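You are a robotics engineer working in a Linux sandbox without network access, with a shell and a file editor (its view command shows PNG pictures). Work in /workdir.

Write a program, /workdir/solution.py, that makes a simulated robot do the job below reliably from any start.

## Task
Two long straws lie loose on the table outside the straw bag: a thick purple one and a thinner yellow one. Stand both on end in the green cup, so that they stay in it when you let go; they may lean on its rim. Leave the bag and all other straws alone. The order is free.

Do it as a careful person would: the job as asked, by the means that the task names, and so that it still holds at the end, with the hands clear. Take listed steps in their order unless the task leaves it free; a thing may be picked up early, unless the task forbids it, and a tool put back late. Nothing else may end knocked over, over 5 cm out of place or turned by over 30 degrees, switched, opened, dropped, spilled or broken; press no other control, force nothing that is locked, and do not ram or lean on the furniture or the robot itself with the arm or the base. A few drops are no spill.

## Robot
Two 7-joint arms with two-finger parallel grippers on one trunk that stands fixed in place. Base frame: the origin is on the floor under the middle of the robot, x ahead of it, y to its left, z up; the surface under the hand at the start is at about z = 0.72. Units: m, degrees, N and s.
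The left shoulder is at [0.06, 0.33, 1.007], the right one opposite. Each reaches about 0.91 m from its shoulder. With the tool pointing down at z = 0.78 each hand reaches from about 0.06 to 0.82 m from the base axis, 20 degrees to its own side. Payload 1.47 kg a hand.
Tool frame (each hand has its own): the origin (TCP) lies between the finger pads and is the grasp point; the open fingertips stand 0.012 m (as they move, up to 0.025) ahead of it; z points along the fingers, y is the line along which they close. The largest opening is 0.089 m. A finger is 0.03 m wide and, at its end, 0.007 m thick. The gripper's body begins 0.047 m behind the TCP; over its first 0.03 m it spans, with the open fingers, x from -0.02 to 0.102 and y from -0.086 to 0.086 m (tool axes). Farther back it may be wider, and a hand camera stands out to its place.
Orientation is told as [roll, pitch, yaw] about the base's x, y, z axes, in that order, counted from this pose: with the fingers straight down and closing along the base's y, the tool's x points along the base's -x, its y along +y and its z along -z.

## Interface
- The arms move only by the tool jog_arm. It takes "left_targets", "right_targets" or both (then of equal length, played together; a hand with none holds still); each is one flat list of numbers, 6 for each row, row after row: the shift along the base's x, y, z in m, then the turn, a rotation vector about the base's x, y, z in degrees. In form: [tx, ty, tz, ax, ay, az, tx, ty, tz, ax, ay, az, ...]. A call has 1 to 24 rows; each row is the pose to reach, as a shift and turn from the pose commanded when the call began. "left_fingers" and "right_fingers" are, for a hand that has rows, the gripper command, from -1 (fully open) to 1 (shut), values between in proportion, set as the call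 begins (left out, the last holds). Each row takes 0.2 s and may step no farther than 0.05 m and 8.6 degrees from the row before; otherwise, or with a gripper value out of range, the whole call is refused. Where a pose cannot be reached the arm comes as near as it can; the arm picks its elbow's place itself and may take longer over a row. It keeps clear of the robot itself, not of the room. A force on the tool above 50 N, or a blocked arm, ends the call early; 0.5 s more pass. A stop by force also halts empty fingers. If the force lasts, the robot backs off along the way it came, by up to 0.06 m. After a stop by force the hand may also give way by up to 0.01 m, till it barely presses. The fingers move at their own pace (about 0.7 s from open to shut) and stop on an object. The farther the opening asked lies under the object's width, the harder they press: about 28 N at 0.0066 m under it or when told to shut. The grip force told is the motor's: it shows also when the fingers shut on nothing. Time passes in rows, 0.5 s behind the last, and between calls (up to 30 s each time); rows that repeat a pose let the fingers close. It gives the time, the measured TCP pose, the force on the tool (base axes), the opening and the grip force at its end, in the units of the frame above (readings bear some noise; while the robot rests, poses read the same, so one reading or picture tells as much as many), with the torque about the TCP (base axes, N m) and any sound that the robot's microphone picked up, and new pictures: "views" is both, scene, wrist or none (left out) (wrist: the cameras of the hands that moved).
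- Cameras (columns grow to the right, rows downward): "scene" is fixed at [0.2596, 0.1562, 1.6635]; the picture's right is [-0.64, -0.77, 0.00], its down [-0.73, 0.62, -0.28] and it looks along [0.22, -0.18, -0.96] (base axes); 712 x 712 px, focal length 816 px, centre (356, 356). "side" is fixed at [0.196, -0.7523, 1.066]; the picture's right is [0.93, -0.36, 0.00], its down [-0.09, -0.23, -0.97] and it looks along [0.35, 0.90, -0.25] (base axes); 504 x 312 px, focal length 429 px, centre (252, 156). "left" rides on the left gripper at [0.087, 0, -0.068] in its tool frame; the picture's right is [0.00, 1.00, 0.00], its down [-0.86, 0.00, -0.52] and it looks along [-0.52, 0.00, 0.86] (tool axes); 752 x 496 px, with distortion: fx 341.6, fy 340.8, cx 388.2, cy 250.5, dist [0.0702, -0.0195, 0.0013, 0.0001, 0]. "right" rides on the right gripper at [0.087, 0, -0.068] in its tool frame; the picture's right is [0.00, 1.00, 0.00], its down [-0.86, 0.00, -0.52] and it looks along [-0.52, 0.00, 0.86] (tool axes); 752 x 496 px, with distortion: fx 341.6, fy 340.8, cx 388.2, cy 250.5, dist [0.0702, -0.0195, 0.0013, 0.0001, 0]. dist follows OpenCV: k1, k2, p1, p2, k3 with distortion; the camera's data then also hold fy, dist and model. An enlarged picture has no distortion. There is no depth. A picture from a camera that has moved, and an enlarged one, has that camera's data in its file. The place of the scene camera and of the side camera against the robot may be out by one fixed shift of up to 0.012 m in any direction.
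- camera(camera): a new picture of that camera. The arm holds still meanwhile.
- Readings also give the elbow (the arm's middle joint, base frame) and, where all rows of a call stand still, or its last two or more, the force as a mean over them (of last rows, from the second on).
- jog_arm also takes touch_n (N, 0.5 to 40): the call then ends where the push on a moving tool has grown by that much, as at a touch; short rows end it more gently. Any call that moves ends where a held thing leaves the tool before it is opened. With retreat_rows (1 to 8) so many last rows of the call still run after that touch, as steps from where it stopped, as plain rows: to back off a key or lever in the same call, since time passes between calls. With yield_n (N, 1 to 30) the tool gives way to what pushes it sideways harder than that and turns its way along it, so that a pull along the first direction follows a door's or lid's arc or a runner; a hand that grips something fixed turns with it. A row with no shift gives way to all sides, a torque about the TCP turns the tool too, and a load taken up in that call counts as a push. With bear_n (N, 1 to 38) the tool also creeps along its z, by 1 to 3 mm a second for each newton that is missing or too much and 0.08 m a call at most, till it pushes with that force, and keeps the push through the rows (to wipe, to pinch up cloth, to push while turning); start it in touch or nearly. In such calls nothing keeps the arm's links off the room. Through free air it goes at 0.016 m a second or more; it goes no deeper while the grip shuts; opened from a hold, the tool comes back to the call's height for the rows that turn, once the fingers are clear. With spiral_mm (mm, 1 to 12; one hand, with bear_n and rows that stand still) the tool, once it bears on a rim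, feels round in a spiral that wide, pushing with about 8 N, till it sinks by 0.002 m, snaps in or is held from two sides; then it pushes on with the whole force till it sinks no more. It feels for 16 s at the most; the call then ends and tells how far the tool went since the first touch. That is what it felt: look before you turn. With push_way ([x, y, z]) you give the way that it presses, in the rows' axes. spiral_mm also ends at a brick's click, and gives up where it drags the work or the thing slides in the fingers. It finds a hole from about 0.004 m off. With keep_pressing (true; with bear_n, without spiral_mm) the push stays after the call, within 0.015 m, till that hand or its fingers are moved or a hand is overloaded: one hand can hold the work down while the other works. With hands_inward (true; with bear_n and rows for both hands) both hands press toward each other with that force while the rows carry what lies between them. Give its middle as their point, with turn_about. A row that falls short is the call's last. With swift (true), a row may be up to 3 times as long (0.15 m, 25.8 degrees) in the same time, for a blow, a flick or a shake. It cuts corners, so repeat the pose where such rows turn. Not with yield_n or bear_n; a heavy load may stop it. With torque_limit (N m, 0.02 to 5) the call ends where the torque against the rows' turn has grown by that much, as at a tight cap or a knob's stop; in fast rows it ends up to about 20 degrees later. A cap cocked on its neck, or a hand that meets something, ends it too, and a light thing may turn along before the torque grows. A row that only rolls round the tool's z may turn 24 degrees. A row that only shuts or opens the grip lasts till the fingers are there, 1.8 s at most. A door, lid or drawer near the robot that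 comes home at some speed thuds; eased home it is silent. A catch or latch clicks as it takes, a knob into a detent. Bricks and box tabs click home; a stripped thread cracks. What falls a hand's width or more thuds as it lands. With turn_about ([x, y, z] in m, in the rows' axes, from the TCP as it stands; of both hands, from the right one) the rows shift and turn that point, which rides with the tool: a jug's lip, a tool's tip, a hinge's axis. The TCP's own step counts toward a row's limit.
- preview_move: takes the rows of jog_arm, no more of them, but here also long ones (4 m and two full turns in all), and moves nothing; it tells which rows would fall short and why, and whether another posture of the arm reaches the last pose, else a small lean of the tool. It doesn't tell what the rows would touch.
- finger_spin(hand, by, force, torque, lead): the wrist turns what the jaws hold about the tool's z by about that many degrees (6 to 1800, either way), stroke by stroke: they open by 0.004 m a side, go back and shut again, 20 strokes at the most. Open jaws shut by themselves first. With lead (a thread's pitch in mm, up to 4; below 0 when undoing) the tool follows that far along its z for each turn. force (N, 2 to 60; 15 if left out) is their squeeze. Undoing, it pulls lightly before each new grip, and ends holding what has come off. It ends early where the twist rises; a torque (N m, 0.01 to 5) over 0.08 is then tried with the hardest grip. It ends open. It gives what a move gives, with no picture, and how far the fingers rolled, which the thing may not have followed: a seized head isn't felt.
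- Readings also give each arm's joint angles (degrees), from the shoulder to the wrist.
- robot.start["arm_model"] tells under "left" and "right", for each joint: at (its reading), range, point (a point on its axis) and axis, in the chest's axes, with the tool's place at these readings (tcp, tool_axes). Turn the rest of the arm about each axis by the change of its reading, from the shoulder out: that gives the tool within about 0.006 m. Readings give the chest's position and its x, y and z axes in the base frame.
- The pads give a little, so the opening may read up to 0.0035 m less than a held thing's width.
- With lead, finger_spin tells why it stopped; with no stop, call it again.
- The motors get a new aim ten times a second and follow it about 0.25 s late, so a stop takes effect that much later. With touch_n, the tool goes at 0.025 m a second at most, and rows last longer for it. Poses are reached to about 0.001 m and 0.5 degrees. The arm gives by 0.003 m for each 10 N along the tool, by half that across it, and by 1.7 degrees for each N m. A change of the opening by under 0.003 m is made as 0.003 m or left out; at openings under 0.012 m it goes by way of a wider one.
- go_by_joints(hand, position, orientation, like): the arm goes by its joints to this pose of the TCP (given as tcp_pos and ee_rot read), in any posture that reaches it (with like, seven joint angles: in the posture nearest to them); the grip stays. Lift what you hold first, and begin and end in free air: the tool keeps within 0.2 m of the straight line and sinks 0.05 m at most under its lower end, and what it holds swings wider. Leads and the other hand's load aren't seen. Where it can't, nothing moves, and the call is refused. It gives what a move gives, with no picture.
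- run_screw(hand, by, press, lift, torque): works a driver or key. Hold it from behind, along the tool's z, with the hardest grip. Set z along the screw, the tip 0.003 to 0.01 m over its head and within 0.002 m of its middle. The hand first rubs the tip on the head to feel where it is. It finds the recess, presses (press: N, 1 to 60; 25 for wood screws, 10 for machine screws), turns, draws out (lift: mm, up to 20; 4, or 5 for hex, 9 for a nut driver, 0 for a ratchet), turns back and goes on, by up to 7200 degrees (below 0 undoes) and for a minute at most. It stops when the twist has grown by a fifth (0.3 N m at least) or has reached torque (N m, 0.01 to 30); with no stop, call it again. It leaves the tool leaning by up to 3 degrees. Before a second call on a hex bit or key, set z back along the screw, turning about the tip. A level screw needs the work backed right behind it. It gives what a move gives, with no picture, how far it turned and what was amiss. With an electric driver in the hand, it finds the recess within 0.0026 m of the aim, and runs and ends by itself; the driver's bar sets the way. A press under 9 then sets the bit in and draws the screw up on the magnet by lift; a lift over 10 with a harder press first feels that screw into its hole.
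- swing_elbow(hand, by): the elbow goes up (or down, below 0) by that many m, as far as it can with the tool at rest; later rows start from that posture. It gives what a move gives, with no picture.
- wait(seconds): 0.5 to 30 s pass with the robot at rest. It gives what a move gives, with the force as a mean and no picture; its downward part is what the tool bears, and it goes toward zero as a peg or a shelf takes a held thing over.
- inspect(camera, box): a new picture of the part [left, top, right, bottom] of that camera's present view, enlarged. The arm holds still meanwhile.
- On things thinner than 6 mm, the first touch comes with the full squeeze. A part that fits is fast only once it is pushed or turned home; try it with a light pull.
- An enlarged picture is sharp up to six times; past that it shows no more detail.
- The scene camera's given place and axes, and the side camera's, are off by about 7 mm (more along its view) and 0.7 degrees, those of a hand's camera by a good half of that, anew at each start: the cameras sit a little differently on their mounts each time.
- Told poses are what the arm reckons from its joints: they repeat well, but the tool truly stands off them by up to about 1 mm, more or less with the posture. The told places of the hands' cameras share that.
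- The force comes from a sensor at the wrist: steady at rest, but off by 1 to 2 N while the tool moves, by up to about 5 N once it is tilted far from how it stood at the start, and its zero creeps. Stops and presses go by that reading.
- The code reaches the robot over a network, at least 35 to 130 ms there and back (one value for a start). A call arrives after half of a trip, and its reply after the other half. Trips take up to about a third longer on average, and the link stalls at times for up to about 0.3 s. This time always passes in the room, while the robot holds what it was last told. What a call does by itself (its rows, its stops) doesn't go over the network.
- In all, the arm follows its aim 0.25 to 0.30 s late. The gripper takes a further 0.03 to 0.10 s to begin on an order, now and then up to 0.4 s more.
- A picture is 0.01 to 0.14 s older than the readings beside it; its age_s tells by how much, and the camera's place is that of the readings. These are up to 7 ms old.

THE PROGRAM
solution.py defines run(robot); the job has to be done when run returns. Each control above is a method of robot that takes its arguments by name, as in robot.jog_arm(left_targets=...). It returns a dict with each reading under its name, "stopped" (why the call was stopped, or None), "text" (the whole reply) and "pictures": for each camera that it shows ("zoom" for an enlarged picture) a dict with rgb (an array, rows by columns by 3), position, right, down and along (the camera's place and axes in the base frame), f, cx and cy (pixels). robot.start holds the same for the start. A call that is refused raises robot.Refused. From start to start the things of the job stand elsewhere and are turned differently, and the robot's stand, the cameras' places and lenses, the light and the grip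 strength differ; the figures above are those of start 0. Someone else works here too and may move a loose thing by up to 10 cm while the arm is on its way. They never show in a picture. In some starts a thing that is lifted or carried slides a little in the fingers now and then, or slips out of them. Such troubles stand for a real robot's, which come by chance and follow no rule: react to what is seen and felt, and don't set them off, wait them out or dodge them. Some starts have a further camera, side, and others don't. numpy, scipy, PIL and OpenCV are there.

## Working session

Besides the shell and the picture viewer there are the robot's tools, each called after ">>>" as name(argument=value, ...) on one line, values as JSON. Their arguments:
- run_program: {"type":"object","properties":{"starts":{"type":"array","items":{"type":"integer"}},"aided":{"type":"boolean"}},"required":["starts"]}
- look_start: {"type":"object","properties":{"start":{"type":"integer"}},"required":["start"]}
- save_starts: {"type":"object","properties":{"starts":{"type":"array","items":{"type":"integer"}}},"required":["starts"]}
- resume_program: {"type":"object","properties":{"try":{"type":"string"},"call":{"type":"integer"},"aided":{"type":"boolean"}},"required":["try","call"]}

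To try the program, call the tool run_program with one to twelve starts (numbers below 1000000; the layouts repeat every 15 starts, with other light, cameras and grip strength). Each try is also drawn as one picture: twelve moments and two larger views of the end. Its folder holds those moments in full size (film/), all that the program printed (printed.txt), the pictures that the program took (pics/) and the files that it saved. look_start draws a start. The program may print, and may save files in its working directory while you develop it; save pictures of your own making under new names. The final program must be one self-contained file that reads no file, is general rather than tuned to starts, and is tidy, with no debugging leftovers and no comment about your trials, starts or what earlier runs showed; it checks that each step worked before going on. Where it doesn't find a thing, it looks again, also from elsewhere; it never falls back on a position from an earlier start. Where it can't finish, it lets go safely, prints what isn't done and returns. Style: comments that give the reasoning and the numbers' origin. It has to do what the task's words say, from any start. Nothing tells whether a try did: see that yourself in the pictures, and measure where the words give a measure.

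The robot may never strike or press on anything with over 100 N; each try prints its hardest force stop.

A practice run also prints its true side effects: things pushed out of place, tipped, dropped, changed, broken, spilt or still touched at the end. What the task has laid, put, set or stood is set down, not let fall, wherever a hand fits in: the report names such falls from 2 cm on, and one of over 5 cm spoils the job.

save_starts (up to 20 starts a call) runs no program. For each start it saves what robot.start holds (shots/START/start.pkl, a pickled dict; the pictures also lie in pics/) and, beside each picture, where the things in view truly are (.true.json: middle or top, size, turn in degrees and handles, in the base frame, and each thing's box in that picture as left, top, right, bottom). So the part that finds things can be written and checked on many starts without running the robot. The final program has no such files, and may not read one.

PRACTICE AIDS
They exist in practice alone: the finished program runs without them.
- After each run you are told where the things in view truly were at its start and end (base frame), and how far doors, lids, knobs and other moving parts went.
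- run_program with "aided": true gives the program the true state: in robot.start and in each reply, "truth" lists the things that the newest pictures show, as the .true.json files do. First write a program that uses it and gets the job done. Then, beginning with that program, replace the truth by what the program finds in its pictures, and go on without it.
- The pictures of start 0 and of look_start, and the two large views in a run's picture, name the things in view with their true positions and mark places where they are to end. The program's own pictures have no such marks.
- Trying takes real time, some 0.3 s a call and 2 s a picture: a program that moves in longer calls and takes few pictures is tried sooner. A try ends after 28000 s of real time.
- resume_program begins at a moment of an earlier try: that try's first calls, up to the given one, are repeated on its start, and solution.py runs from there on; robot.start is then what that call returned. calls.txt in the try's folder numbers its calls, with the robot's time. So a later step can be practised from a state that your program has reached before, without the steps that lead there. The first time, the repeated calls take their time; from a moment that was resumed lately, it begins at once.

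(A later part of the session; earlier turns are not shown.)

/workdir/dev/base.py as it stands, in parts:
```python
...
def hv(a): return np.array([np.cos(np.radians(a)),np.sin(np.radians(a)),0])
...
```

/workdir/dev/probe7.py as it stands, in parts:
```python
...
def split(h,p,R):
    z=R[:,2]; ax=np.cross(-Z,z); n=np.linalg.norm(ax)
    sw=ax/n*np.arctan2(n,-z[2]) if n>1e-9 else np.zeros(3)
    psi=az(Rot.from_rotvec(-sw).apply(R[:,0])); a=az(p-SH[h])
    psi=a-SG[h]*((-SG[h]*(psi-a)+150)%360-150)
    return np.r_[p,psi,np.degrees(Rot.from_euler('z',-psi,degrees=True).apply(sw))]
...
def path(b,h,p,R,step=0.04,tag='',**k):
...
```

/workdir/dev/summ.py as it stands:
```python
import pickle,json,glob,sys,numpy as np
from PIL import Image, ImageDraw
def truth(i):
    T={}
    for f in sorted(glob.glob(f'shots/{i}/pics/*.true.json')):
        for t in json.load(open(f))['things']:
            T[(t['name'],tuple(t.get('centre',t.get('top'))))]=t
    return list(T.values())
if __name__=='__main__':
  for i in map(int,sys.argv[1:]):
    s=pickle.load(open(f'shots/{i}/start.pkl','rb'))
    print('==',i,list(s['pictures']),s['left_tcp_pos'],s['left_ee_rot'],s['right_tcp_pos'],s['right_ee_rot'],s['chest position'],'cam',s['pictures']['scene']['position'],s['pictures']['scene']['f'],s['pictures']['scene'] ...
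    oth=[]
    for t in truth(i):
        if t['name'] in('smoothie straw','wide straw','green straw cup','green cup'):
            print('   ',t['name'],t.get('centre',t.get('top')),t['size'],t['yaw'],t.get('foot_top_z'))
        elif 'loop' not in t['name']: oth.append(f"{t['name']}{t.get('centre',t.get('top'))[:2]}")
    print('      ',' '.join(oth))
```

>>> save_starts(starts=[120,121,122,123,124,125,126,127,128,129,130,131,132,133,134,135,136,137,138,139])

```text
shots/120: start.pkl, pics/000_scene.true.json, pics/000_right.true.json, pics/000_left.true.json, pics/000_side.true.json
shots/121: start.pkl, pics/000_scene.true.json, pics/000_right.true.json, pics/000_left.true.json, pics/000_side.true.json
shots/122: start.pkl, pics/000_scene.true.json, pics/000_right.true.json, pics/000_left.true.json, pics/000_side.true.json
shots/123: start.pkl, pics/000_scene.true.json, pics/000_right.true.json, pics/000_left.true.json, pics/000_side.true.json
shots/124: start.pkl, pics/000_scene.true.json, pics/000_right.true.json, pics/000_left.true.json, pics/000_side.true.json
shots/125: start.pkl, pics/000_scene.true.json, pics/000_right.true.json, pics/000_left.true.json, pics/000_side.true.json
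shots/126: start.pkl, pics/000_scene.true.json, pics/000_right.true.json, pics/000_left.true.json, pics/000_side.true.json
shots/127: start.pkl, pics/000_scene.true.json, pics/000_right.true.json, pics/000_left.true.json, pics/000_side.true.json
shots/128: start.pkl, pics/000_scene.true.json, pics/000_right.true.json, pics/000_left.true.json, pics/000_side.true.json
shots/129: start.pkl, pics/000_scene.true.json, pics/000_right.true.json, pics/000_left.true.json, pics/000_side.true.json
shots/130: start.pkl, pics/000_scene.true.json, pics/000_right.true.json, pics/000_left.true.json, pics/000_side.true.json
shots/131: start.pkl, pics/000_scene.true.json, pics/000_right.true.json, pics/000_left.true.json, pics/000_side.true.json
shots/132: start.pkl, pics/000_scene.true.json, pics/000_right.true.json, pics/000_left.true.json, pics/000_side.true.json
shots/133: start.pkl, pics/000_scene.true.json, pics/000_right.true.json, pics/000_left.true.json, pics/000_side.true.json
shots/134: start.pkl, pics/000_scene.true.json, pics/000_right.true.json, pics/000_left.true.json, pics/000_side.true.json
shots/135: start.pkl, pics/000_scene.true.json, pics/000_right.true.json, pics/000_left.true.json, pics/000_side.true.json
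shots/136: start.pkl, pics/000_scene.true.json, pics/000_right.true.json, pics/000_left.true.json, pics/000_side.true.json
shots/137: start.pkl, pics/000_scene.true.json, pics/000_right.true.json, pics/000_left.true.json, pics/000_side.true.json
shots/138: start.pkl, pics/000_scene.true.json, pics/000_right.true.json, pics/000_left.true.json, pics/000_side.true.json
shots/139: start.pkl, pics/000_scene.true.json, pics/000_right.true.json, pics/000_left.true.json, pics/000_side.true.json
```

```bash
cd /workdir
grep -h '^touch' runs/008_*/log.txt | cut -d' ' -f5 | tr '\n' ' '; python3 - <<'E'
import pickle,glob
for f in sorted(glob.glob('shots/*/start.pkl')):
    s=pickle.load(open(f,'rb'))
    i=int(f.split('/')[1])
    if i%3==0: print(i,[(c,p['rgb'].shape[:2],p['f'],p.get('model'),p.get('dist') is not None and list(map(float,p['dist'][:2]))) for c,p in s['pictures'].items() if c in('left','scene')],len(s['pictures']), s['arm_model']['left']['point'][0])
import collections
print(collections.Counter((c,p.get('model'),p['rgb'].shape) for f in glob.glob('shots/*/start.pkl') for c,p in pickle.load(open(f,'rb'))['pictures'].items()))
E
```

```text
e4/0 e4/0 e4/0 e4/0 e4/0 e4/0 e5/0 e4/0 e4/0 e3/0 e4/0 e4/0 e4/0 e3/0 e4/0 0 [('scene', (712, 712), 816.2, None, False), ('left', (496, 752), 341.6, 'radial', [0.0702, -0.0195])] 4 [0.06, 0.33, 0.0]
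12 [('scene', (712, 712), 656.1, None, False), ('left', (496, 752), 341.6, 'radial', [0.0702, -0.0195])] 4 [0.06, 0.33, 0.0]
120 [('scene', (712, 712), 953.3, None, False), ('left', (496, 752), 341.6, 'radial', [0.0702, -0.0195])] 4 [0.06, 0.33, 0.0]
123 [('scene', (712, 712), 587.4, None, False), ('left', (496, 752), 341.6, 'radial', [0.0702, -0.0195])] 4 [0.06, 0.33, 0.0]
126 [('scene', (712, 712), 664.0, None, False), ('left', (496, 752), 341.6, 'radial', [0.0702, -0.0195])] 4 [0.06, 0.33, 0.0]
129 [('scene', (712, 712), 578.8, None, False), ('left', (496, 752), 341.6, 'radial', [0.0702, -0.0195])] 4 [0.06, 0.33, 0.0]
132 [('scene', (712, 712), 644.6, None, False), ('left', (496, 752), 341.6, 'radial', [0.0702, -0.0195])] 4 [0.06, 0.33, 0.0]
135 [('scene', (712, 712), 741.6, None, False), ('left', (496, 752), 341.6, 'radial', [0.0702, -0.0195])] 4 [0.06, 0.33, 0.0]
138 [('scene', (712, 712), 763.9, None, False), ('left', (496, 752), 341.6, 'radial', [0.0702, -0.0195])] 4 [0.06, 0.33, 0.0]
15 [('scene', (712, 712), 721.9, None, False), ('left', (496, 752), 341.6, 'radial', [0.0702, -0.0195])] 4 [0.06, 0.33, 0.0]
18 [('scene', (712, 712), 745.2, None, False), ('left', (496, 752), 341.6, 'radial', [0.0702, -0.0195])] 4 [0.06, 0.33, 0.0]
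3 [('scene', (712, 712), 650.9, None, False), ('left', (496, 752), 341.6, 'radial', [0.0702, -0.0195])] 4 [0.06, 0.33, 0.0]
6 [('scene', (712, 712), 877.8, None, False), ('left', (496, 752), 341.6, 'radial', [0.0702, -0.0195])] 4 [0.06, 0.33, 0.0]
9 [('scene', (712, 712), 639.7, None, False), ('left', (496, 752), 341.6, 'radial', [0.0702, -0.0195])] 4 [0.06, 0.33, 0.0]
Counter({('scene', None, (712, 712, 3)): 40, ('right', 'radial', (496, 752, 3)): 40, ('left', 'radial', (496, 752, 3)): 40, ('side', None, (312, 504, 3)): 40})
```

```bash
cd /workdir; cat > dev/col.py <<'E'
import sys; sys.path.insert(0,'dev')
from base import *; from summ import truth
import cv2,glob
class View:
    def __init__(s,p):
        s.eye=np.array(p['position']); s.axes=np.array([p['right'],p['down'],p['along']])
        s.K=np.array([[p['f'],0,p['cx']],[0,p.get('fy',p['f']),p['cy']],[0,0,1]])
        rgb=p['rgb']
        if 'dist' in p: rgb=cv2.undistort(rgb,s.K,np.array(p['dist']))
        s.raw=rgb
        rgb=cv2.GaussianBlur(rgb.astype('f4'),(0,0),0.8)
        g=np.mgrid[0.3:0.9:0.02,-0.35:0.35:0.02,0.72:0.73:1].reshape(3,-1).T
        u=s.px(g).round().astype(int); ok=(u>=0).all(1)&(u<rgb.shape[1::-1]).all(1)
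        c=rgb[u[ok,1],u[ok,0]]; c=c[c.sum(1)>=np.percentile(c.sum(1),40)]
        s.white=np.median(c,0)
        s.hsv=cv2.cvtColor(rgb/s.white,cv2.COLOR_RGB2HSV)
    def px(s,P):
        c=(np.asarray(P)-s.eye)@s.axes.T@s.K.T
        return c[...,:2]/np.maximum(c[...,2:],1e-6)
if __name__=='__main__':
  import collections; S=collections.defaultdict(list)
  for f in sorted(glob.glob('shots/*/start.pkl')):
    i=int(f.split('/')[1]); st=pickle.load(open(f,'rb')); T=truth(i)
    for c in ('scene','left','right'):
        v=View(st['pictures'][c]); S['white'].append(v.white)
        for t in T:
            if t['name'] in('wide straw','smoothie straw','short bendy straw','coaster'):
                P=np.array(t['centre'])+np.linspace(-.4,.4,9)[:,None]*t['size'][0]*hv(t['yaw'])
            elif t['name']=='green cup':
                P=np.array([np.array(t['top'])+[0,0,z]+0.02*hv(a) for z in (0.02,0.05,0.09) for a in range(0,360,90)])
            else: continue
            o=[]
            for u in v.px(P).round().astype(int):
                if (u>=8).all() and (u<np.array(v.hsv.shape[1::-1])-8).all():
                    r=0 if t['name']=='green cup' else 7
                    w=v.hsv[u[1]-r:u[1]+r+1,u[0]-r:u[0]+r+1].reshape(-1,3); w=w[np.argmax(w[:,1]*np.minimum(w[:,2],0.3))]
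                    if w[1]>0.2 and (w[2]>0.3 or r==0): o.append(w)
            if len(o)>=4: S[t['name']+(' %d'%t['yaw'] if 'bendy' in t['name'] else '')].extend(o)
  np.set_printoptions(precision=2,suppress=True,linewidth=200)
  for k,v in S.items():
    print(k,len(v),*[np.percentile(np.array(v)[:,j],[1,5,25,50,75,95,99]) for j in range(3)],sep='\n   ')
E
python3 dev/col.py
```

```text
white
   120
   [105.59 114.78 130.76 142.13 156.7  182.7  197.65]
   [113.05 121.78 137.58 151.61 162.66 194.17 206.89]
   [124.45 132.72 153.43 169.43 183.16 215.67 238.72]
smoothie straw
   729
   [51.49 52.07 52.85 53.4  54.01 55.14 55.91]
   [0.44 0.62 0.69 0.72 0.76 0.8  0.81]
   [0.65 0.79 0.95 1.   1.06 1.12 1.2 ]
green cup
   1120
   [ 88.29  92.72  96.14 100.41 104.44 111.3  242.82]
   [0.24 0.38 0.54 0.64 0.77 0.87 0.93]
   [0.04 0.08 0.16 0.28 0.36 0.44 0.67]
wide straw
   1016
   [260.47 263.52 267.03 269.92 272.11 274.67 276.74]
   [0.35 0.37 0.39 0.4  0.41 0.43 0.44]
   [0.57 0.66 0.78 0.86 0.93 1.02 1.11]
short bendy straw 0
   662
   [202.94 204.01 205.21 205.81 206.75 209.42 348.23]
   [0.37 0.49 0.56 0.6  0.64 0.67 0.69]
   [0.46 0.57 0.71 0.79 0.87 0.97 1.02]
short bendy straw 3
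   614
   [ 26.53 149.53 206.95 348.18 349.49 351.34 353.79]
   [0.33 0.38 0.42 0.44 0.47 0.63 0.69]
   [0.46 0.59 0.78 0.92 1.01 1.13 1.17]
short bendy straw 6
   563
   [146.18 147.94 149.94 151.02 151.83 153.17 154.39]
   [0.43 0.53 0.61 0.66 0.7  0.75 0.78]
   [0.38 0.52 0.65 0.71 0.77 0.84 0.89]
coaster
   67
   [27.56 28.01 28.59 29.17 29.5  29.91 30.32]
   [0.54 0.54 0.56 0.57 0.58 0.6  0.64]
   [0.58 0.64 0.67 0.69 0.73 0.8  0.85]
```

```bash
mkdir -p /workdir/dev/src; cd /workdir; cat > dev/src/a_head.py <<'E'
"""Stand the purple and the yellow straw in the green cup.

Each straw is pinched lightly where it lies, turned upright, lowered to the cup's
floor and leant against the rim before the fingers open. The idle hand's camera
watches the cup meanwhile. Lengths are in m, angles in degrees, forces in N.
"""
from collections import namedtuple
from itertools import product

import cv2
import numpy as np
from scipy.optimize import least_squares
from scipy.spatial.transform import Rotation

UP = np.array([0.0, 0.0, 1.0])

# ------------------------------------------------------------------ the things
# Sizes and colours are measured from pictures. A colour is (lowest hue, highest
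# hue, lowest saturation, lowest brightness), taking the table top as white.
TABLE_Z = 0.72
TABLE_MIDDLE = np.array([0.58, 0.0, TABLE_Z])
Straw = namedtuple("Straw", "name length width colour")
STRAWS = (Straw("purple", 0.24, 0.012, (250, 295, 0.22, 0.15)),
          Straw("yellow", 0.26, 0.008, (48, 66, 0.45, 0.25)))
CUP_COLOUR = (78, 130, 0.33, 0.03)
CUP_HEIGHT, CUP_FLOOR = 0.103, 0.004        # rim and inner floor, over the table
CUP_OUTER = (0.038, 0.044)                  # radius at the base and at the rim
CUP_INNER = (0.0345, 0.042)


# -------------------------------------------------------------------- geometry
def unit(v):
    return v / np.linalg.norm(v, axis=-1, keepdims=True)


def level(angle):
    """Level unit vector(s) at this angle from the base's x."""
    a = np.radians(angle)
    return np.stack([np.cos(a), np.sin(a), np.zeros_like(a)], axis=-1)


def bearing(v):
    return np.degrees(np.arctan2(v[1], v[0]))


def span(a, b):
    """Distance between two places, seen from above."""
    return float(np.linalg.norm((a - b)[:2]))


def turn_onto(a, b):
    """The smallest rotation that takes the unit vector a onto b."""
    axis = np.cross(a, b)
    sine = np.linalg.norm(axis)
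    return Rotation.from_rotvec(axis / max(sine, 1e-9) * np.arctan2(sine, a @ b))


def distance_to_segment(points, a, b):
    share = np.clip((points - a) @ (b - a) / ((b - a) @ (b - a)), 0, 1)
    return np.linalg.norm(points - a - share[..., None] * (b - a), axis=-1)


def on_work_area(points):
    """True for places over the table that the arms can get near."""
    x, y = points[..., 0], points[..., 1]
    return (x > 0.12) & (x < 1.03) & (abs(y) < 0.6)
E
cat > dev/src/b_see.py <<'E'


# ------------------------------------------------------------------ perception
class View:
    """One picture, freed of lens distortion and colour cast, with its camera."""

    def __init__(self, picture):
        self.eye = np.array(picture["position"], float)
        self.axes = np.array([picture[k] for k in ("right", "down", "along")], float)
        self.f = picture["f"]
        self.lens = np.array([[self.f, 0, picture["cx"]],
                              [0, picture.get("fy", self.f), picture["cy"]], [0, 0, 1]])
        rgb = picture["rgb"]
        if picture.get("dist") is not None:
            rgb = cv2.undistort(rgb, self.lens, np.array(picture["dist"], float))
        self.size = np.array(rgb.shape[1::-1])
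        rgb = cv2.GaussianBlur(rgb.astype(np.float32), (0, 0), 0.8)   # against grain
        self.rgb = rgb / self.table_colour(rgb)
        self.hsv = cv2.cvtColor(self.rgb, cv2.COLOR_RGB2HSV)

    def table_colour(self, rgb):
        """The table is grey and fills most of its part of any picture."""
        grid = np.mgrid[:self.size[0]:8, :self.size[1]:8].reshape(2, -1).T
        colours = rgb[grid[:, 1], grid[:, 0]]
        near = (abs(self.at_height(grid, TABLE_Z) - TABLE_MIDDLE) < 0.35).all(axis=1)
        if near.sum() >= 50:
            colours = colours[near]
        light = colours.sum(axis=1)
        bright = colours[light >= np.percentile(light, 50)]      # not fingers or shade
        return np.maximum(np.median(bright, axis=0), 1)

    def pixels(self, points):
        seen = (points - self.eye) @ self.axes.T @ self.lens.T
        return seen[..., :2] / np.maximum(seen[..., 2:], 1e-6)

    def rays(self, pixels):
        ones = np.ones(np.shape(pixels)[:-1] + (1,))
        return np.concatenate([pixels, ones], axis=-1) @ np.linalg.inv(self.lens).T @ self.axes

    def at_height(self, pixels, z):
        """Where the pixels' rays come down to z; far away for those that don't."""
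        rays = self.rays(pixels)
        return self.eye + rays * (z - self.eye[2]) / np.minimum(rays[..., 2:], -1e-6)

    def pixel_size(self, points):
        return np.maximum((points - self.eye) @ self.axes[2], 0.01) / self.f

    def sample(self, image, points, outside):
        """The image's values at these places; `outside` for those out of view."""
        at = np.rint(self.pixels(points))
        inside = ((at >= 0) & (at < self.size)).all(axis=-1)
        at = np.clip(at, 0, self.size - 1).astype(int)
        return np.where(inside, image[at[..., 1], at[..., 0]], outside)

    def mask(self, colour):
        hue, saturation, brightness = np.moveaxis(self.hsv, -1, 0)
        return ((hue > colour[0]) & (hue < colour[1]) & (saturation > colour[2])
                & (brightness > colour[3])).astype(np.uint8)


def blobs(mask, most):
    """The pixels (column, row) of the mask's largest patches."""
    _, labels, stats, _ = cv2.connectedComponentsWithStats(mask)
    areas = stats[1:, cv2.CC_STAT_AREA]
    return [np.argwhere(labels == k + 1)[:, ::-1].astype(float)
            for k in np.argsort(-areas)[:most] if areas[k] >= 25]


def find_cup(view):
    """The middle of the cup's base, from fitting its outline; None if not seen."""
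    ring = level(np.arange(0, 360, 10.0))
    body = np.vstack([CUP_OUTER[0] * ring, CUP_OUTER[1] * ring + CUP_HEIGHT * UP])
    ways = ring[:, :2].T
    green = cv2.morphologyEx(view.mask(CUP_COLOUR), cv2.MORPH_OPEN, np.ones((2, 2)))
    # Join the parts that a straw across the cup cuts apart.
    joined = cv2.dilate(green, np.ones((13, 13)))
    for patch in blobs(joined, 4):
        patch = patch[green[patch[:, 1].astype(int), patch[:, 0].astype(int)] > 0]
        guess = view.at_height(patch.mean(axis=0), TABLE_Z + 0.6 * CUP_HEIGHT)
        if not on_work_area(guess):
            continue
        extent = (patch @ ways).max(axis=0)

        def misfit(xy):
            outline = view.pixels(body + [xy[0], xy[1], TABLE_Z])
            return ((outline @ ways).max(axis=0) - extent) * view.pixel_size(guess)

        # The robust loss passes over the cup's loops and over hidden stretches.
        fit = least_squares(misfit, guess[:2], loss="cauchy", f_scale=0.0015, x_scale=0.01)
        if np.mean(abs(fit.fun) < 0.004) >= 0.7:
            return np.array([*fit.x, TABLE_Z])
    return None


Lying = namedtuple("Lying", "middle way seen")     # seen: the length that shows


def find_lying(view, straw):
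    """The straw as a strip of its colour on the table; None if not seen."""
    mask = view.mask(straw.colour)
    height = TABLE_Z + straw.width / 2
    points = view.at_height(np.argwhere(mask)[:, ::-1], height)
    points = points[on_work_area(points)]
    best, best_cover = None, 0.3 * straw.length    # the cup's ornaments are shorter
    for patch in blobs(mask, 8):
        strip = view.at_height(patch, height)
        if not on_work_area(strip).all():
            continue
        band = straw.width + 2 * view.pixel_size(strip.mean(axis=0))
        for _ in range(3):     # take in the pieces that lie in line with the patch
            middle = strip.mean(axis=0)
            way = np.linalg.eigh(np.cov(strip.T))[1][:, -1]
            aside = abs((points - middle) @ np.cross(UP, way))
            near = abs((points - middle) @ way) < straw.length
            strip = points[near & (aside < band)]
            if len(strip) < 25:
                break
        # A straw has bare table on both sides; a wall or a sponge has not.
        if len(strip) < max(25, 0.8 * np.sum(near & (aside < 2 * band))):
            continue
        # Of the 2 mm steps along the line, keep the best filled stretch as long as
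        # the straw, with a tenth to spare for the errors of scale.
        steps = np.unique(np.rint((strip - middle) @ way / 0.002)) * 0.002
        ends = np.searchsorted(steps, steps + 1.1 * straw.length)
        first = np.argmax(ends - np.arange(len(steps)))
        steps = steps[first:ends[first]]
        cover = np.minimum(np.diff(steps), 0.006).sum()
        if cover > best_cover:
            best_cover = cover
            best = Lying(middle + way * (steps[0] + steps[-1]) / 2, way, steps[-1] - steps[0])
    return best
E
cat > dev/tp.py <<'E'
import sys,glob,pickle,time; sys.path.insert(0,'dev')
exec(open('dev/src/a_head.py').read()+open('dev/src/b_see.py').read())
from summ import truth
import collections; S=collections.defaultdict(list); res=[]
t0=time.time()
for f in sorted(glob.glob('shots/*/start.pkl')):
    i=int(f.split('/')[1]); st=pickle.load(open(f,'rb')); T={t['name']:t for t in truth(i)}
    for c in ('scene','left','right','side'):
        v=View(st['pictures'][c]); k='wrist' if c in('left','right') else c
        cup=find_cup(v); tc=np.array(T['green cup']['top'])
        if cup is not None:
            e=(cup-tc)[:2]*1e3; S[k,'cup'].append(e)
            if np.linalg.norm(e)>22: print('BAD cup',i,c,e)
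        elif c=='scene': print('no cup',i)
        for s,n in zip(STRAWS,('wide straw','smoothie straw')):
            l=find_lying(v,s); t=T[n]
            if l is None:
                if c=='scene': print('no',n,i)
                continue
            d=l.middle-t['centre']; u=level(t['yaw']); e=np.array([d@u*1e3,d@np.cross(UP,u)*1e3,np.degrees(np.arcsin(np.cross(u,l.way)[2]))*np.sign(u@l.way),(l.seen-s.length)*1e3])
            whole=l.seen>0.92*s.length
            S[k,s.name,whole].append(e)
            if (abs(e[1])>22 or abs(e[2])>4 or (whole and abs(e[0])>22)) and c!='side': print('BAD',n,i,c,e.round())
np.set_printoptions(precision=1,suppress=True)
for k,v in sorted(S.items()): v=np.array(v); print(k,len(v),'mean',v.mean(0),'sd',v.std(0),'max',abs(v).max(0))
print(time.time()-t0)
E
python3 dev/tp.py
```

```text
no cup 0
no cup 1
no cup 10
BAD smoothie straw 10 scene [-22. -12.   0.  -8.]
BAD wide straw 11 scene [ 9. 22.  0. -4.]
no cup 12
no cup 123
no cup 124
no cup 126
no cup 127
no cup 129
no cup 130
no cup 131
no cup 132
no cup 133
no cup 134
BAD wide straw 134 right [-24.  -1.   1.  24.]
no cup 136
no cup 137
no cup 17
no cup 18
no cup 19
no cup 2
no cup 3
no cup 4
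no cup 6
no cup 7
no cup 9
('scene', 'cup') 15 mean [ 0.7 -0.4] sd [6.2 6.9] max [15.4 19.5]
('scene', 'purple', np.False_) 4 mean [ -3.3   3.4   0.4 -41.5] sd [21.8  5.9  0.4 18.3] max [34.6  9.8  1.  68. ]
('scene', 'purple', np.True_) 36 mean [ 0.9  0.6  0.1 -0.8] sd [7.1 8.  0.4 2.7] max [19.5 22.4  0.7  6. ]
('scene', 'yellow', np.False_) 4 mean [ 21.2  -4.2  -0.  -64.5] sd [25.8  9.2  0.4 26.8] max [49.2 18.7  0.7 92. ]
('scene', 'yellow', np.True_) 36 mean [ 0.1  0.   0.2 -3.4] sd [8.6 7.2 0.4 2.7] max [22.1 14.   1.   8. ]
('side', 'cup') 12 mean [ 5.3 -1.5] sd [5.7 7.3] max [18.1 16.6]
('side', 'purple', np.False_) 1 mean [  58.   -11.8   -1.2 -100. ] sd [0. 0. 0. 0.] max [ 58.   11.8   1.2 100. ]
('side', 'purple', np.True_) 38 mean [2.3 0.1 0.1 3.5] sd [12.3 10.   0.8  6.8] max [44.8 28.9  2.1 22. ]
('side', 'yellow', np.False_) 6 mean [ -5.1   8.7  -0.1 -78. ] sd [51.5 10.6  0.4 28.9] max [ 78.2  22.6   0.7 108. ]
('side', 'yellow', np.True_) 23 mean [ 0.2 -2.5  0.4 -7.9] sd [11.4  9.9  0.5  6.3] max [34.5 25.5  1.3 18. ]
('wrist', 'cup') 40 mean [2.8 1.1] sd [4.7 5. ] max [16.9 17.3]
('wrist', 'purple', np.False_) 20 mean [ 14.9   1.5   0.  -75.7] sd [39.   4.4  0.6 36.8] max [ 73.6  10.    1.3 156. ]
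('wrist', 'purple', np.True_) 59 mean [-0.8 -0.1  0.2  5.1] sd [5.6 3.8 0.4 5.3] max [23.9 10.3  1.1 24. ]
('wrist', 'yellow', np.False_) 26 mean [-22.5   0.1   0.2 -94.3] sd [44.1  4.4  0.4 37.6] max [ 84.2   8.4   1.1 180. ]
('wrist', 'yellow', np.True_) 25 mean [-0.7  0.7  0.1 -1.5] sd [5.1 2.9 0.4 6.5] max [ 9.8  7.1  1.2 18. ]
7.04352068901062
```

```bash
cd /workdir; cat > dev/tc.py <<'E'
import sys,glob,pickle,time; sys.path.insert(0,'dev')
exec(open('dev/src/a_head.py').read()+open('dev/src/b_see.py').read())
from summ import truth
ring=level(np.arange(0,360,10.)); ways=ring[:,:2].T; D=[]; tiles=[]
for f in sorted(glob.glob('shots/*/start.pkl')):
    i=int(f.split('/')[1]); st=pickle.load(open(f,'rb')); T={t['name']:t for t in truth(i)}
    tc=np.array(T['green cup']['top']); tc[2]=0.72
    for c in ('scene','left','right'):
        v=View(st['pictures'][c]); u=v.pixels(tc+0.05*UP); r=0.1/v.pixel_size(tc)
        if (u<r*0.7).any() or (u>v.size-r*0.7).any(): continue
        g=cv2.morphologyEx(v.mask(CUP_COLOUR), cv2.MORPH_OPEN, np.ones((2, 2)))
        P=np.argwhere(g)[:,::-1].astype(float); P=P[np.linalg.norm(P-u,axis=1)<r]
        if len(P)<500: continue
        D.append((v,tc,(P@ways).max(0),c))
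        if len(tiles)<24 and c!='right' or 0:
            im=np.clip(v.rgb*200,0,255).astype('u1'); cs,_=cv2.findContours(g,cv2.RETR_EXTERNAL,cv2.CHAIN_APPROX_NONE); cv2.drawContours(im,cs,-1,(255,0,0),1)
            t=cv2.getRectSubPix(im,(int(1.8*r),)*2,tuple(u.astype(float))); tiles.append(cv2.resize(t,(190,190)))
for k in ('scene','left'):
    DD=[d for d in D if (d[3]=='scene')==(k=='scene')]
    def res(x):
        body=np.vstack([x[0]*ring,x[1]*ring+x[2]*UP])
        return np.concatenate([((v.pixels(body+tc+np.r_[x[3+2*j:5+2*j],0])@ways).max(0)-e)*v.pixel_size(tc+0.06*UP) for j,(v,tc,e,c) in enumerate(DD)])
    f=least_squares(res,np.r_[0.038,0.044,0.103,np.zeros(2*len(DD))],loss='cauchy',f_scale=0.0015,x_scale=0.01,max_nfev=40)
    print(k,f.x[:3],np.percentile(abs(f.fun),[50,70,90])*1e3,f.x[3:].reshape(-1,2).mean(0),f.x[3:].reshape(-1,2).std(0))
cv2.imwrite('dev/o.png',np.vstack([np.hstack(tiles[i:i+8]) for i in (0,8,16)])[...,::-1])
E
python3 dev/tc.py
```

```text
scene [0.01984566 0.04271163 0.12544404] [0.75994608 1.62118055 4.78526504] [-0.00847062 -0.00032657] [0.01042759 0.00972498]
left [0.03563287 0.04365032 0.10092104] [ 0.81483053  1.85176825 14.78373264] [0.00053571 0.00101988] [0.00496251 0.00545367]
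```

View /workdir/dev/o.png

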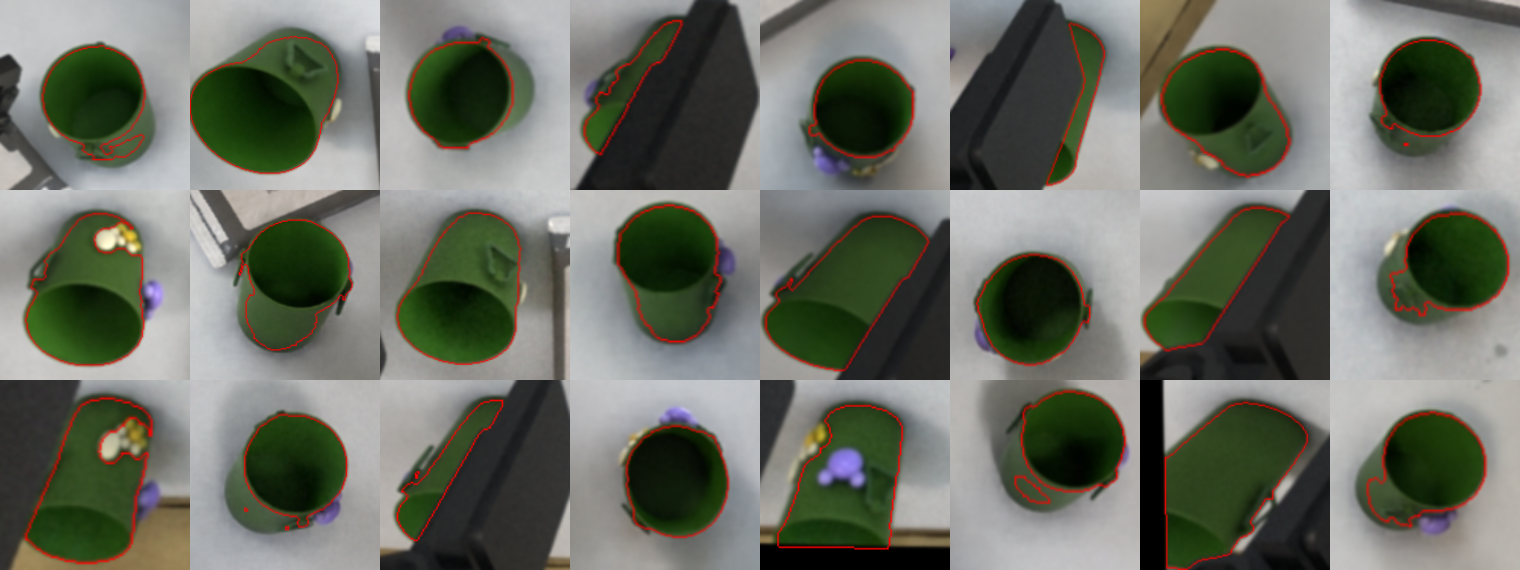

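```bash
cd /workdir; ls; ls dev dev/src runs; cat dev/src/a_head.py dev/src/b_see.py
```

```text
dev
pics
runs
shots
solution.py
start0
dev:
base.py
col.py
m0.png
m1.png
m2.png
mont.py
o.png
probe1.py
probe2.py
probe3.py
probe4.py
probe5.py
probe6.py
probe7.py
prof.py
src
summ.py
tc.py
tp.py

dev/src:
a_head.py
b_see.py

runs:
002_start0
003_start0
004_start0
004_start1
004_start2
005_start8
006_start0
006_start1
006_start2
007_start6
007_start8
008_start11
008_start3
008_start4
008_start5
008_start6
008_start7
008_start8
008_start9
"""Stand the purple and the yellow straw in the green cup.

Each straw is pinched lightly where it lies, turned upright, lowered to the cup's
floor and leant against the rim before the fingers open. The idle hand's camera
watches the cup meanwhile. Lengths are in m, angles in degrees, forces in N.
"""
from collections import namedtuple
from itertools import product

import cv2
import numpy as np
from scipy.optimize import least_squares
from scipy.spatial.transform import Rotation

UP = np.array([0.0, 0.0, 1.0])

# ------------------------------------------------------------------ the things
# Sizes and colours are measured from pictures. A colour is (lowest hue, highest
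# hue, lowest saturation, lowest brightness), taking the table top as white.
TABLE_Z = 0.72
TABLE_MIDDLE = np.array([0.58, 0.0, TABLE_Z])
Straw = namedtuple("Straw", "name length width colour")
STRAWS = (Straw("purple", 0.24, 0.012, (250, 295, 0.22, 0.15)),
          Straw("yellow", 0.26, 0.008, (48, 66, 0.45, 0.25)))
CUP_COLOUR = (78, 130, 0.33, 0.03)
CUP_HEIGHT, CUP_FLOOR = 0.103, 0.004        # rim and inner floor, over the table
CUP_OUTER = (0.038, 0.044)                  # radius at the base and at the rim
CUP_INNER = (0.0345, 0.042)


# -------------------------------------------------------------------- geometry
def unit(v):
    return v / np.linalg.norm(v, axis=-1, keepdims=True)


def level(angle):
    """Level unit vector(s) at this angle from the base's x."""
    a = np.radians(angle)
    return np.stack([np.cos(a), np.sin(a), np.zeros_like(a)], axis=-1)


def bearing(v):
    return np.degrees(np.arctan2(v[1], v[0]))


def span(a, b):
    """Distance between two places, seen from above."""
    return float(np.linalg.norm((a - b)[:2]))


def turn_onto(a, b):
    """The smallest rotation that takes the unit vector a onto b."""
    axis = np.cross(a, b)
    sine = np.linalg.norm(axis)
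    return Rotation.from_rotvec(axis / max(sine, 1e-9) * np.arctan2(sine, a @ b))


def distance_to_segment(points, a, b):
    share = np.clip((points - a) @ (b - a) / ((b - a) @ (b - a)), 0, 1)
    return np.linalg.norm(points - a - share[..., None] * (b - a), axis=-1)


def on_work_area(points):
    """True for places over the table that the arms can get near."""
    x, y = points[..., 0], points[..., 1]
    return (x > 0.12) & (x < 1.03) & (abs(y) < 0.6)


# ------------------------------------------------------------------ perception
class View:
    """One picture, freed of lens distortion and colour cast, with its camera."""

    def __init__(self, picture):
        self.eye = np.array(picture["position"], float)
        self.axes = np.array([picture[k] for k in ("right", "down", "along")], float)
        self.f = picture["f"]
        self.lens = np.array([[self.f, 0, picture["cx"]],
                              [0, picture.get("fy", self.f), picture["cy"]], [0, 0, 1]])
        rgb = picture["rgb"]
        if picture.get("dist") is not None:
            rgb = cv2.undistort(rgb, self.lens, np.array(picture["dist"], float))
        self.size = np.array(rgb.shape[1::-1])
        rgb = cv2.GaussianBlur(rgb.astype(np.float32), (0, 0), 0.8)   # against grain
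        self.rgb = rgb / self.table_colour(rgb)
        self.hsv = cv2.cvtColor(self.rgb, cv2.COLOR_RGB2HSV)

    def table_colour(self, rgb):
        """The table is grey and fills most of its part of any picture."""
        grid = np.mgrid[:self.size[0]:8, :self.size[1]:8].reshape(2, -1).T
        colours = rgb[grid[:, 1], grid[:, 0]]
        near = (abs(self.at_height(grid, TABLE_Z) - TABLE_MIDDLE) < 0.35).all(axis=1)
        if near.sum() >= 50:
            colours = colours[near]
        light = colours.sum(axis=1)
        bright = colours[light >= np.percentile(light, 50)]      # not fingers or shade
        return np.maximum(np.median(bright, axis=0), 1)

    def pixels(self, points):
        seen = (points - self.eye) @ self.axes.T @ self.lens.T
        return seen[..., :2] / np.maximum(seen[..., 2:], 1e-6)

    def rays(self, pixels):
        ones = np.ones(np.shape(pixels)[:-1] + (1,))
        return np.concatenate([pixels, ones], axis=-1) @ np.linalg.inv(self.lens).T @ self.axes

    def at_height(self, pixels, z):
        """Where the pixels' rays come down to z; far away for those that don't."""
        rays = self.rays(pixels)
        return self.eye + rays * (z - self.eye[2]) / np.minimum(rays[..., 2:], -1e-6)

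    def pixel_size(self, points):
        return np.maximum((points - self.eye) @ self.axes[2], 0.01) / self.f

    def sample(self, image, points, outside):
        """The image's values at these places; `outside` for those out of view."""
        at = np.rint(self.pixels(points))
        inside = ((at >= 0) & (at < self.size)).all(axis=-1)
        at = np.clip(at, 0, self.size - 1).astype(int)
        return np.where(inside, image[at[..., 1], at[..., 0]], outside)

    def mask(self, colour):
        hue, saturation, brightness = np.moveaxis(self.hsv, -1, 0)
        return ((hue > colour[0]) & (hue < colour[1]) & (saturation > colour[2])
                & (brightness > colour[3])).astype(np.uint8)


def blobs(mask, most):
    """The pixels (column, row) of the mask's largest patches."""
    _, labels, stats, _ = cv2.connectedComponentsWithStats(mask)
    areas = stats[1:, cv2.CC_STAT_AREA]
    return [np.argwhere(labels == k + 1)[:, ::-1].astype(float)
            for k in np.argsort(-areas)[:most] if areas[k] >= 25]


def find_cup(view):
    """The middle of the cup's base, from fitting its outline; None if not seen."""
    ring = level(np.arange(0, 360, 10.0))
    body = np.vstack([CUP_OUTER[0] * ring, CUP_OUTER[1] * ring + CUP_HEIGHT * UP])
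    ways = ring[:, :2].T
    green = cv2.morphologyEx(view.mask(CUP_COLOUR), cv2.MORPH_OPEN, np.ones((2, 2)))
    # Join the parts that a straw across the cup cuts apart.
    joined = cv2.dilate(green, np.ones((13, 13)))
    for patch in blobs(joined, 4):
        patch = patch[green[patch[:, 1].astype(int), patch[:, 0].astype(int)] > 0]
        guess = view.at_height(patch.mean(axis=0), TABLE_Z + 0.6 * CUP_HEIGHT)
        if not on_work_area(guess):
            continue
        extent = (patch @ ways).max(axis=0)

        def misfit(xy):
            outline = view.pixels(body + [xy[0], xy[1], TABLE_Z])
            return ((outline @ ways).max(axis=0) - extent) * view.pixel_size(guess)

        # The robust loss passes over the cup's loops and over hidden stretches.
        fit = least_squares(misfit, guess[:2], loss="cauchy", f_scale=0.0015, x_scale=0.01)
        if np.mean(abs(fit.fun) < 0.004) >= 0.7:
            return np.array([*fit.x, TABLE_Z])
    return None


Lying = namedtuple("Lying", "middle way seen")     # seen: the length that shows


def find_lying(view, straw):
    """The straw as a strip of its colour on the table; None if not seen."""
    mask = view.mask(straw.colour)
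    height = TABLE_Z + straw.width / 2
    points = view.at_height(np.argwhere(mask)[:, ::-1], height)
    points = points[on_work_area(points)]
    best, best_cover = None, 0.3 * straw.length    # the cup's ornaments are shorter
    for patch in blobs(mask, 8):
        strip = view.at_height(patch, height)
        if not on_work_area(strip).all():
            continue
        band = straw.width + 2 * view.pixel_size(strip.mean(axis=0))
        for _ in range(3):     # take in the pieces that lie in line with the patch
            middle = strip.mean(axis=0)
            way = np.linalg.eigh(np.cov(strip.T))[1][:, -1]
            aside = abs((points - middle) @ np.cross(UP, way))
            near = abs((points - middle) @ way) < straw.length
            strip = points[near & (aside < band)]
            if len(strip) < 25:
                break
        # A straw has bare table on both sides; a wall or a sponge has not.
        if len(strip) < max(25, 0.8 * np.sum(near & (aside < 2 * band))):
            continue
        # Of the 2 mm steps along the line, keep the best filled stretch as long as
        # the straw, with a tenth to spare for the errors of scale.
        steps = np.unique(np.rint((strip - middle) @ way / 0.002)) * 0.002
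        ends = np.searchsorted(steps, steps + 1.1 * straw.length)
        first = np.argmax(ends - np.arange(len(steps)))
        steps = steps[first:ends[first]]
        cover = np.minimum(np.diff(steps), 0.006).sum()
        if cover > best_cover:
            best_cover = cover
            best = Lying(middle + way * (steps[0] + steps[-1]) / 2, way, steps[-1] - steps[0])
    return best
```

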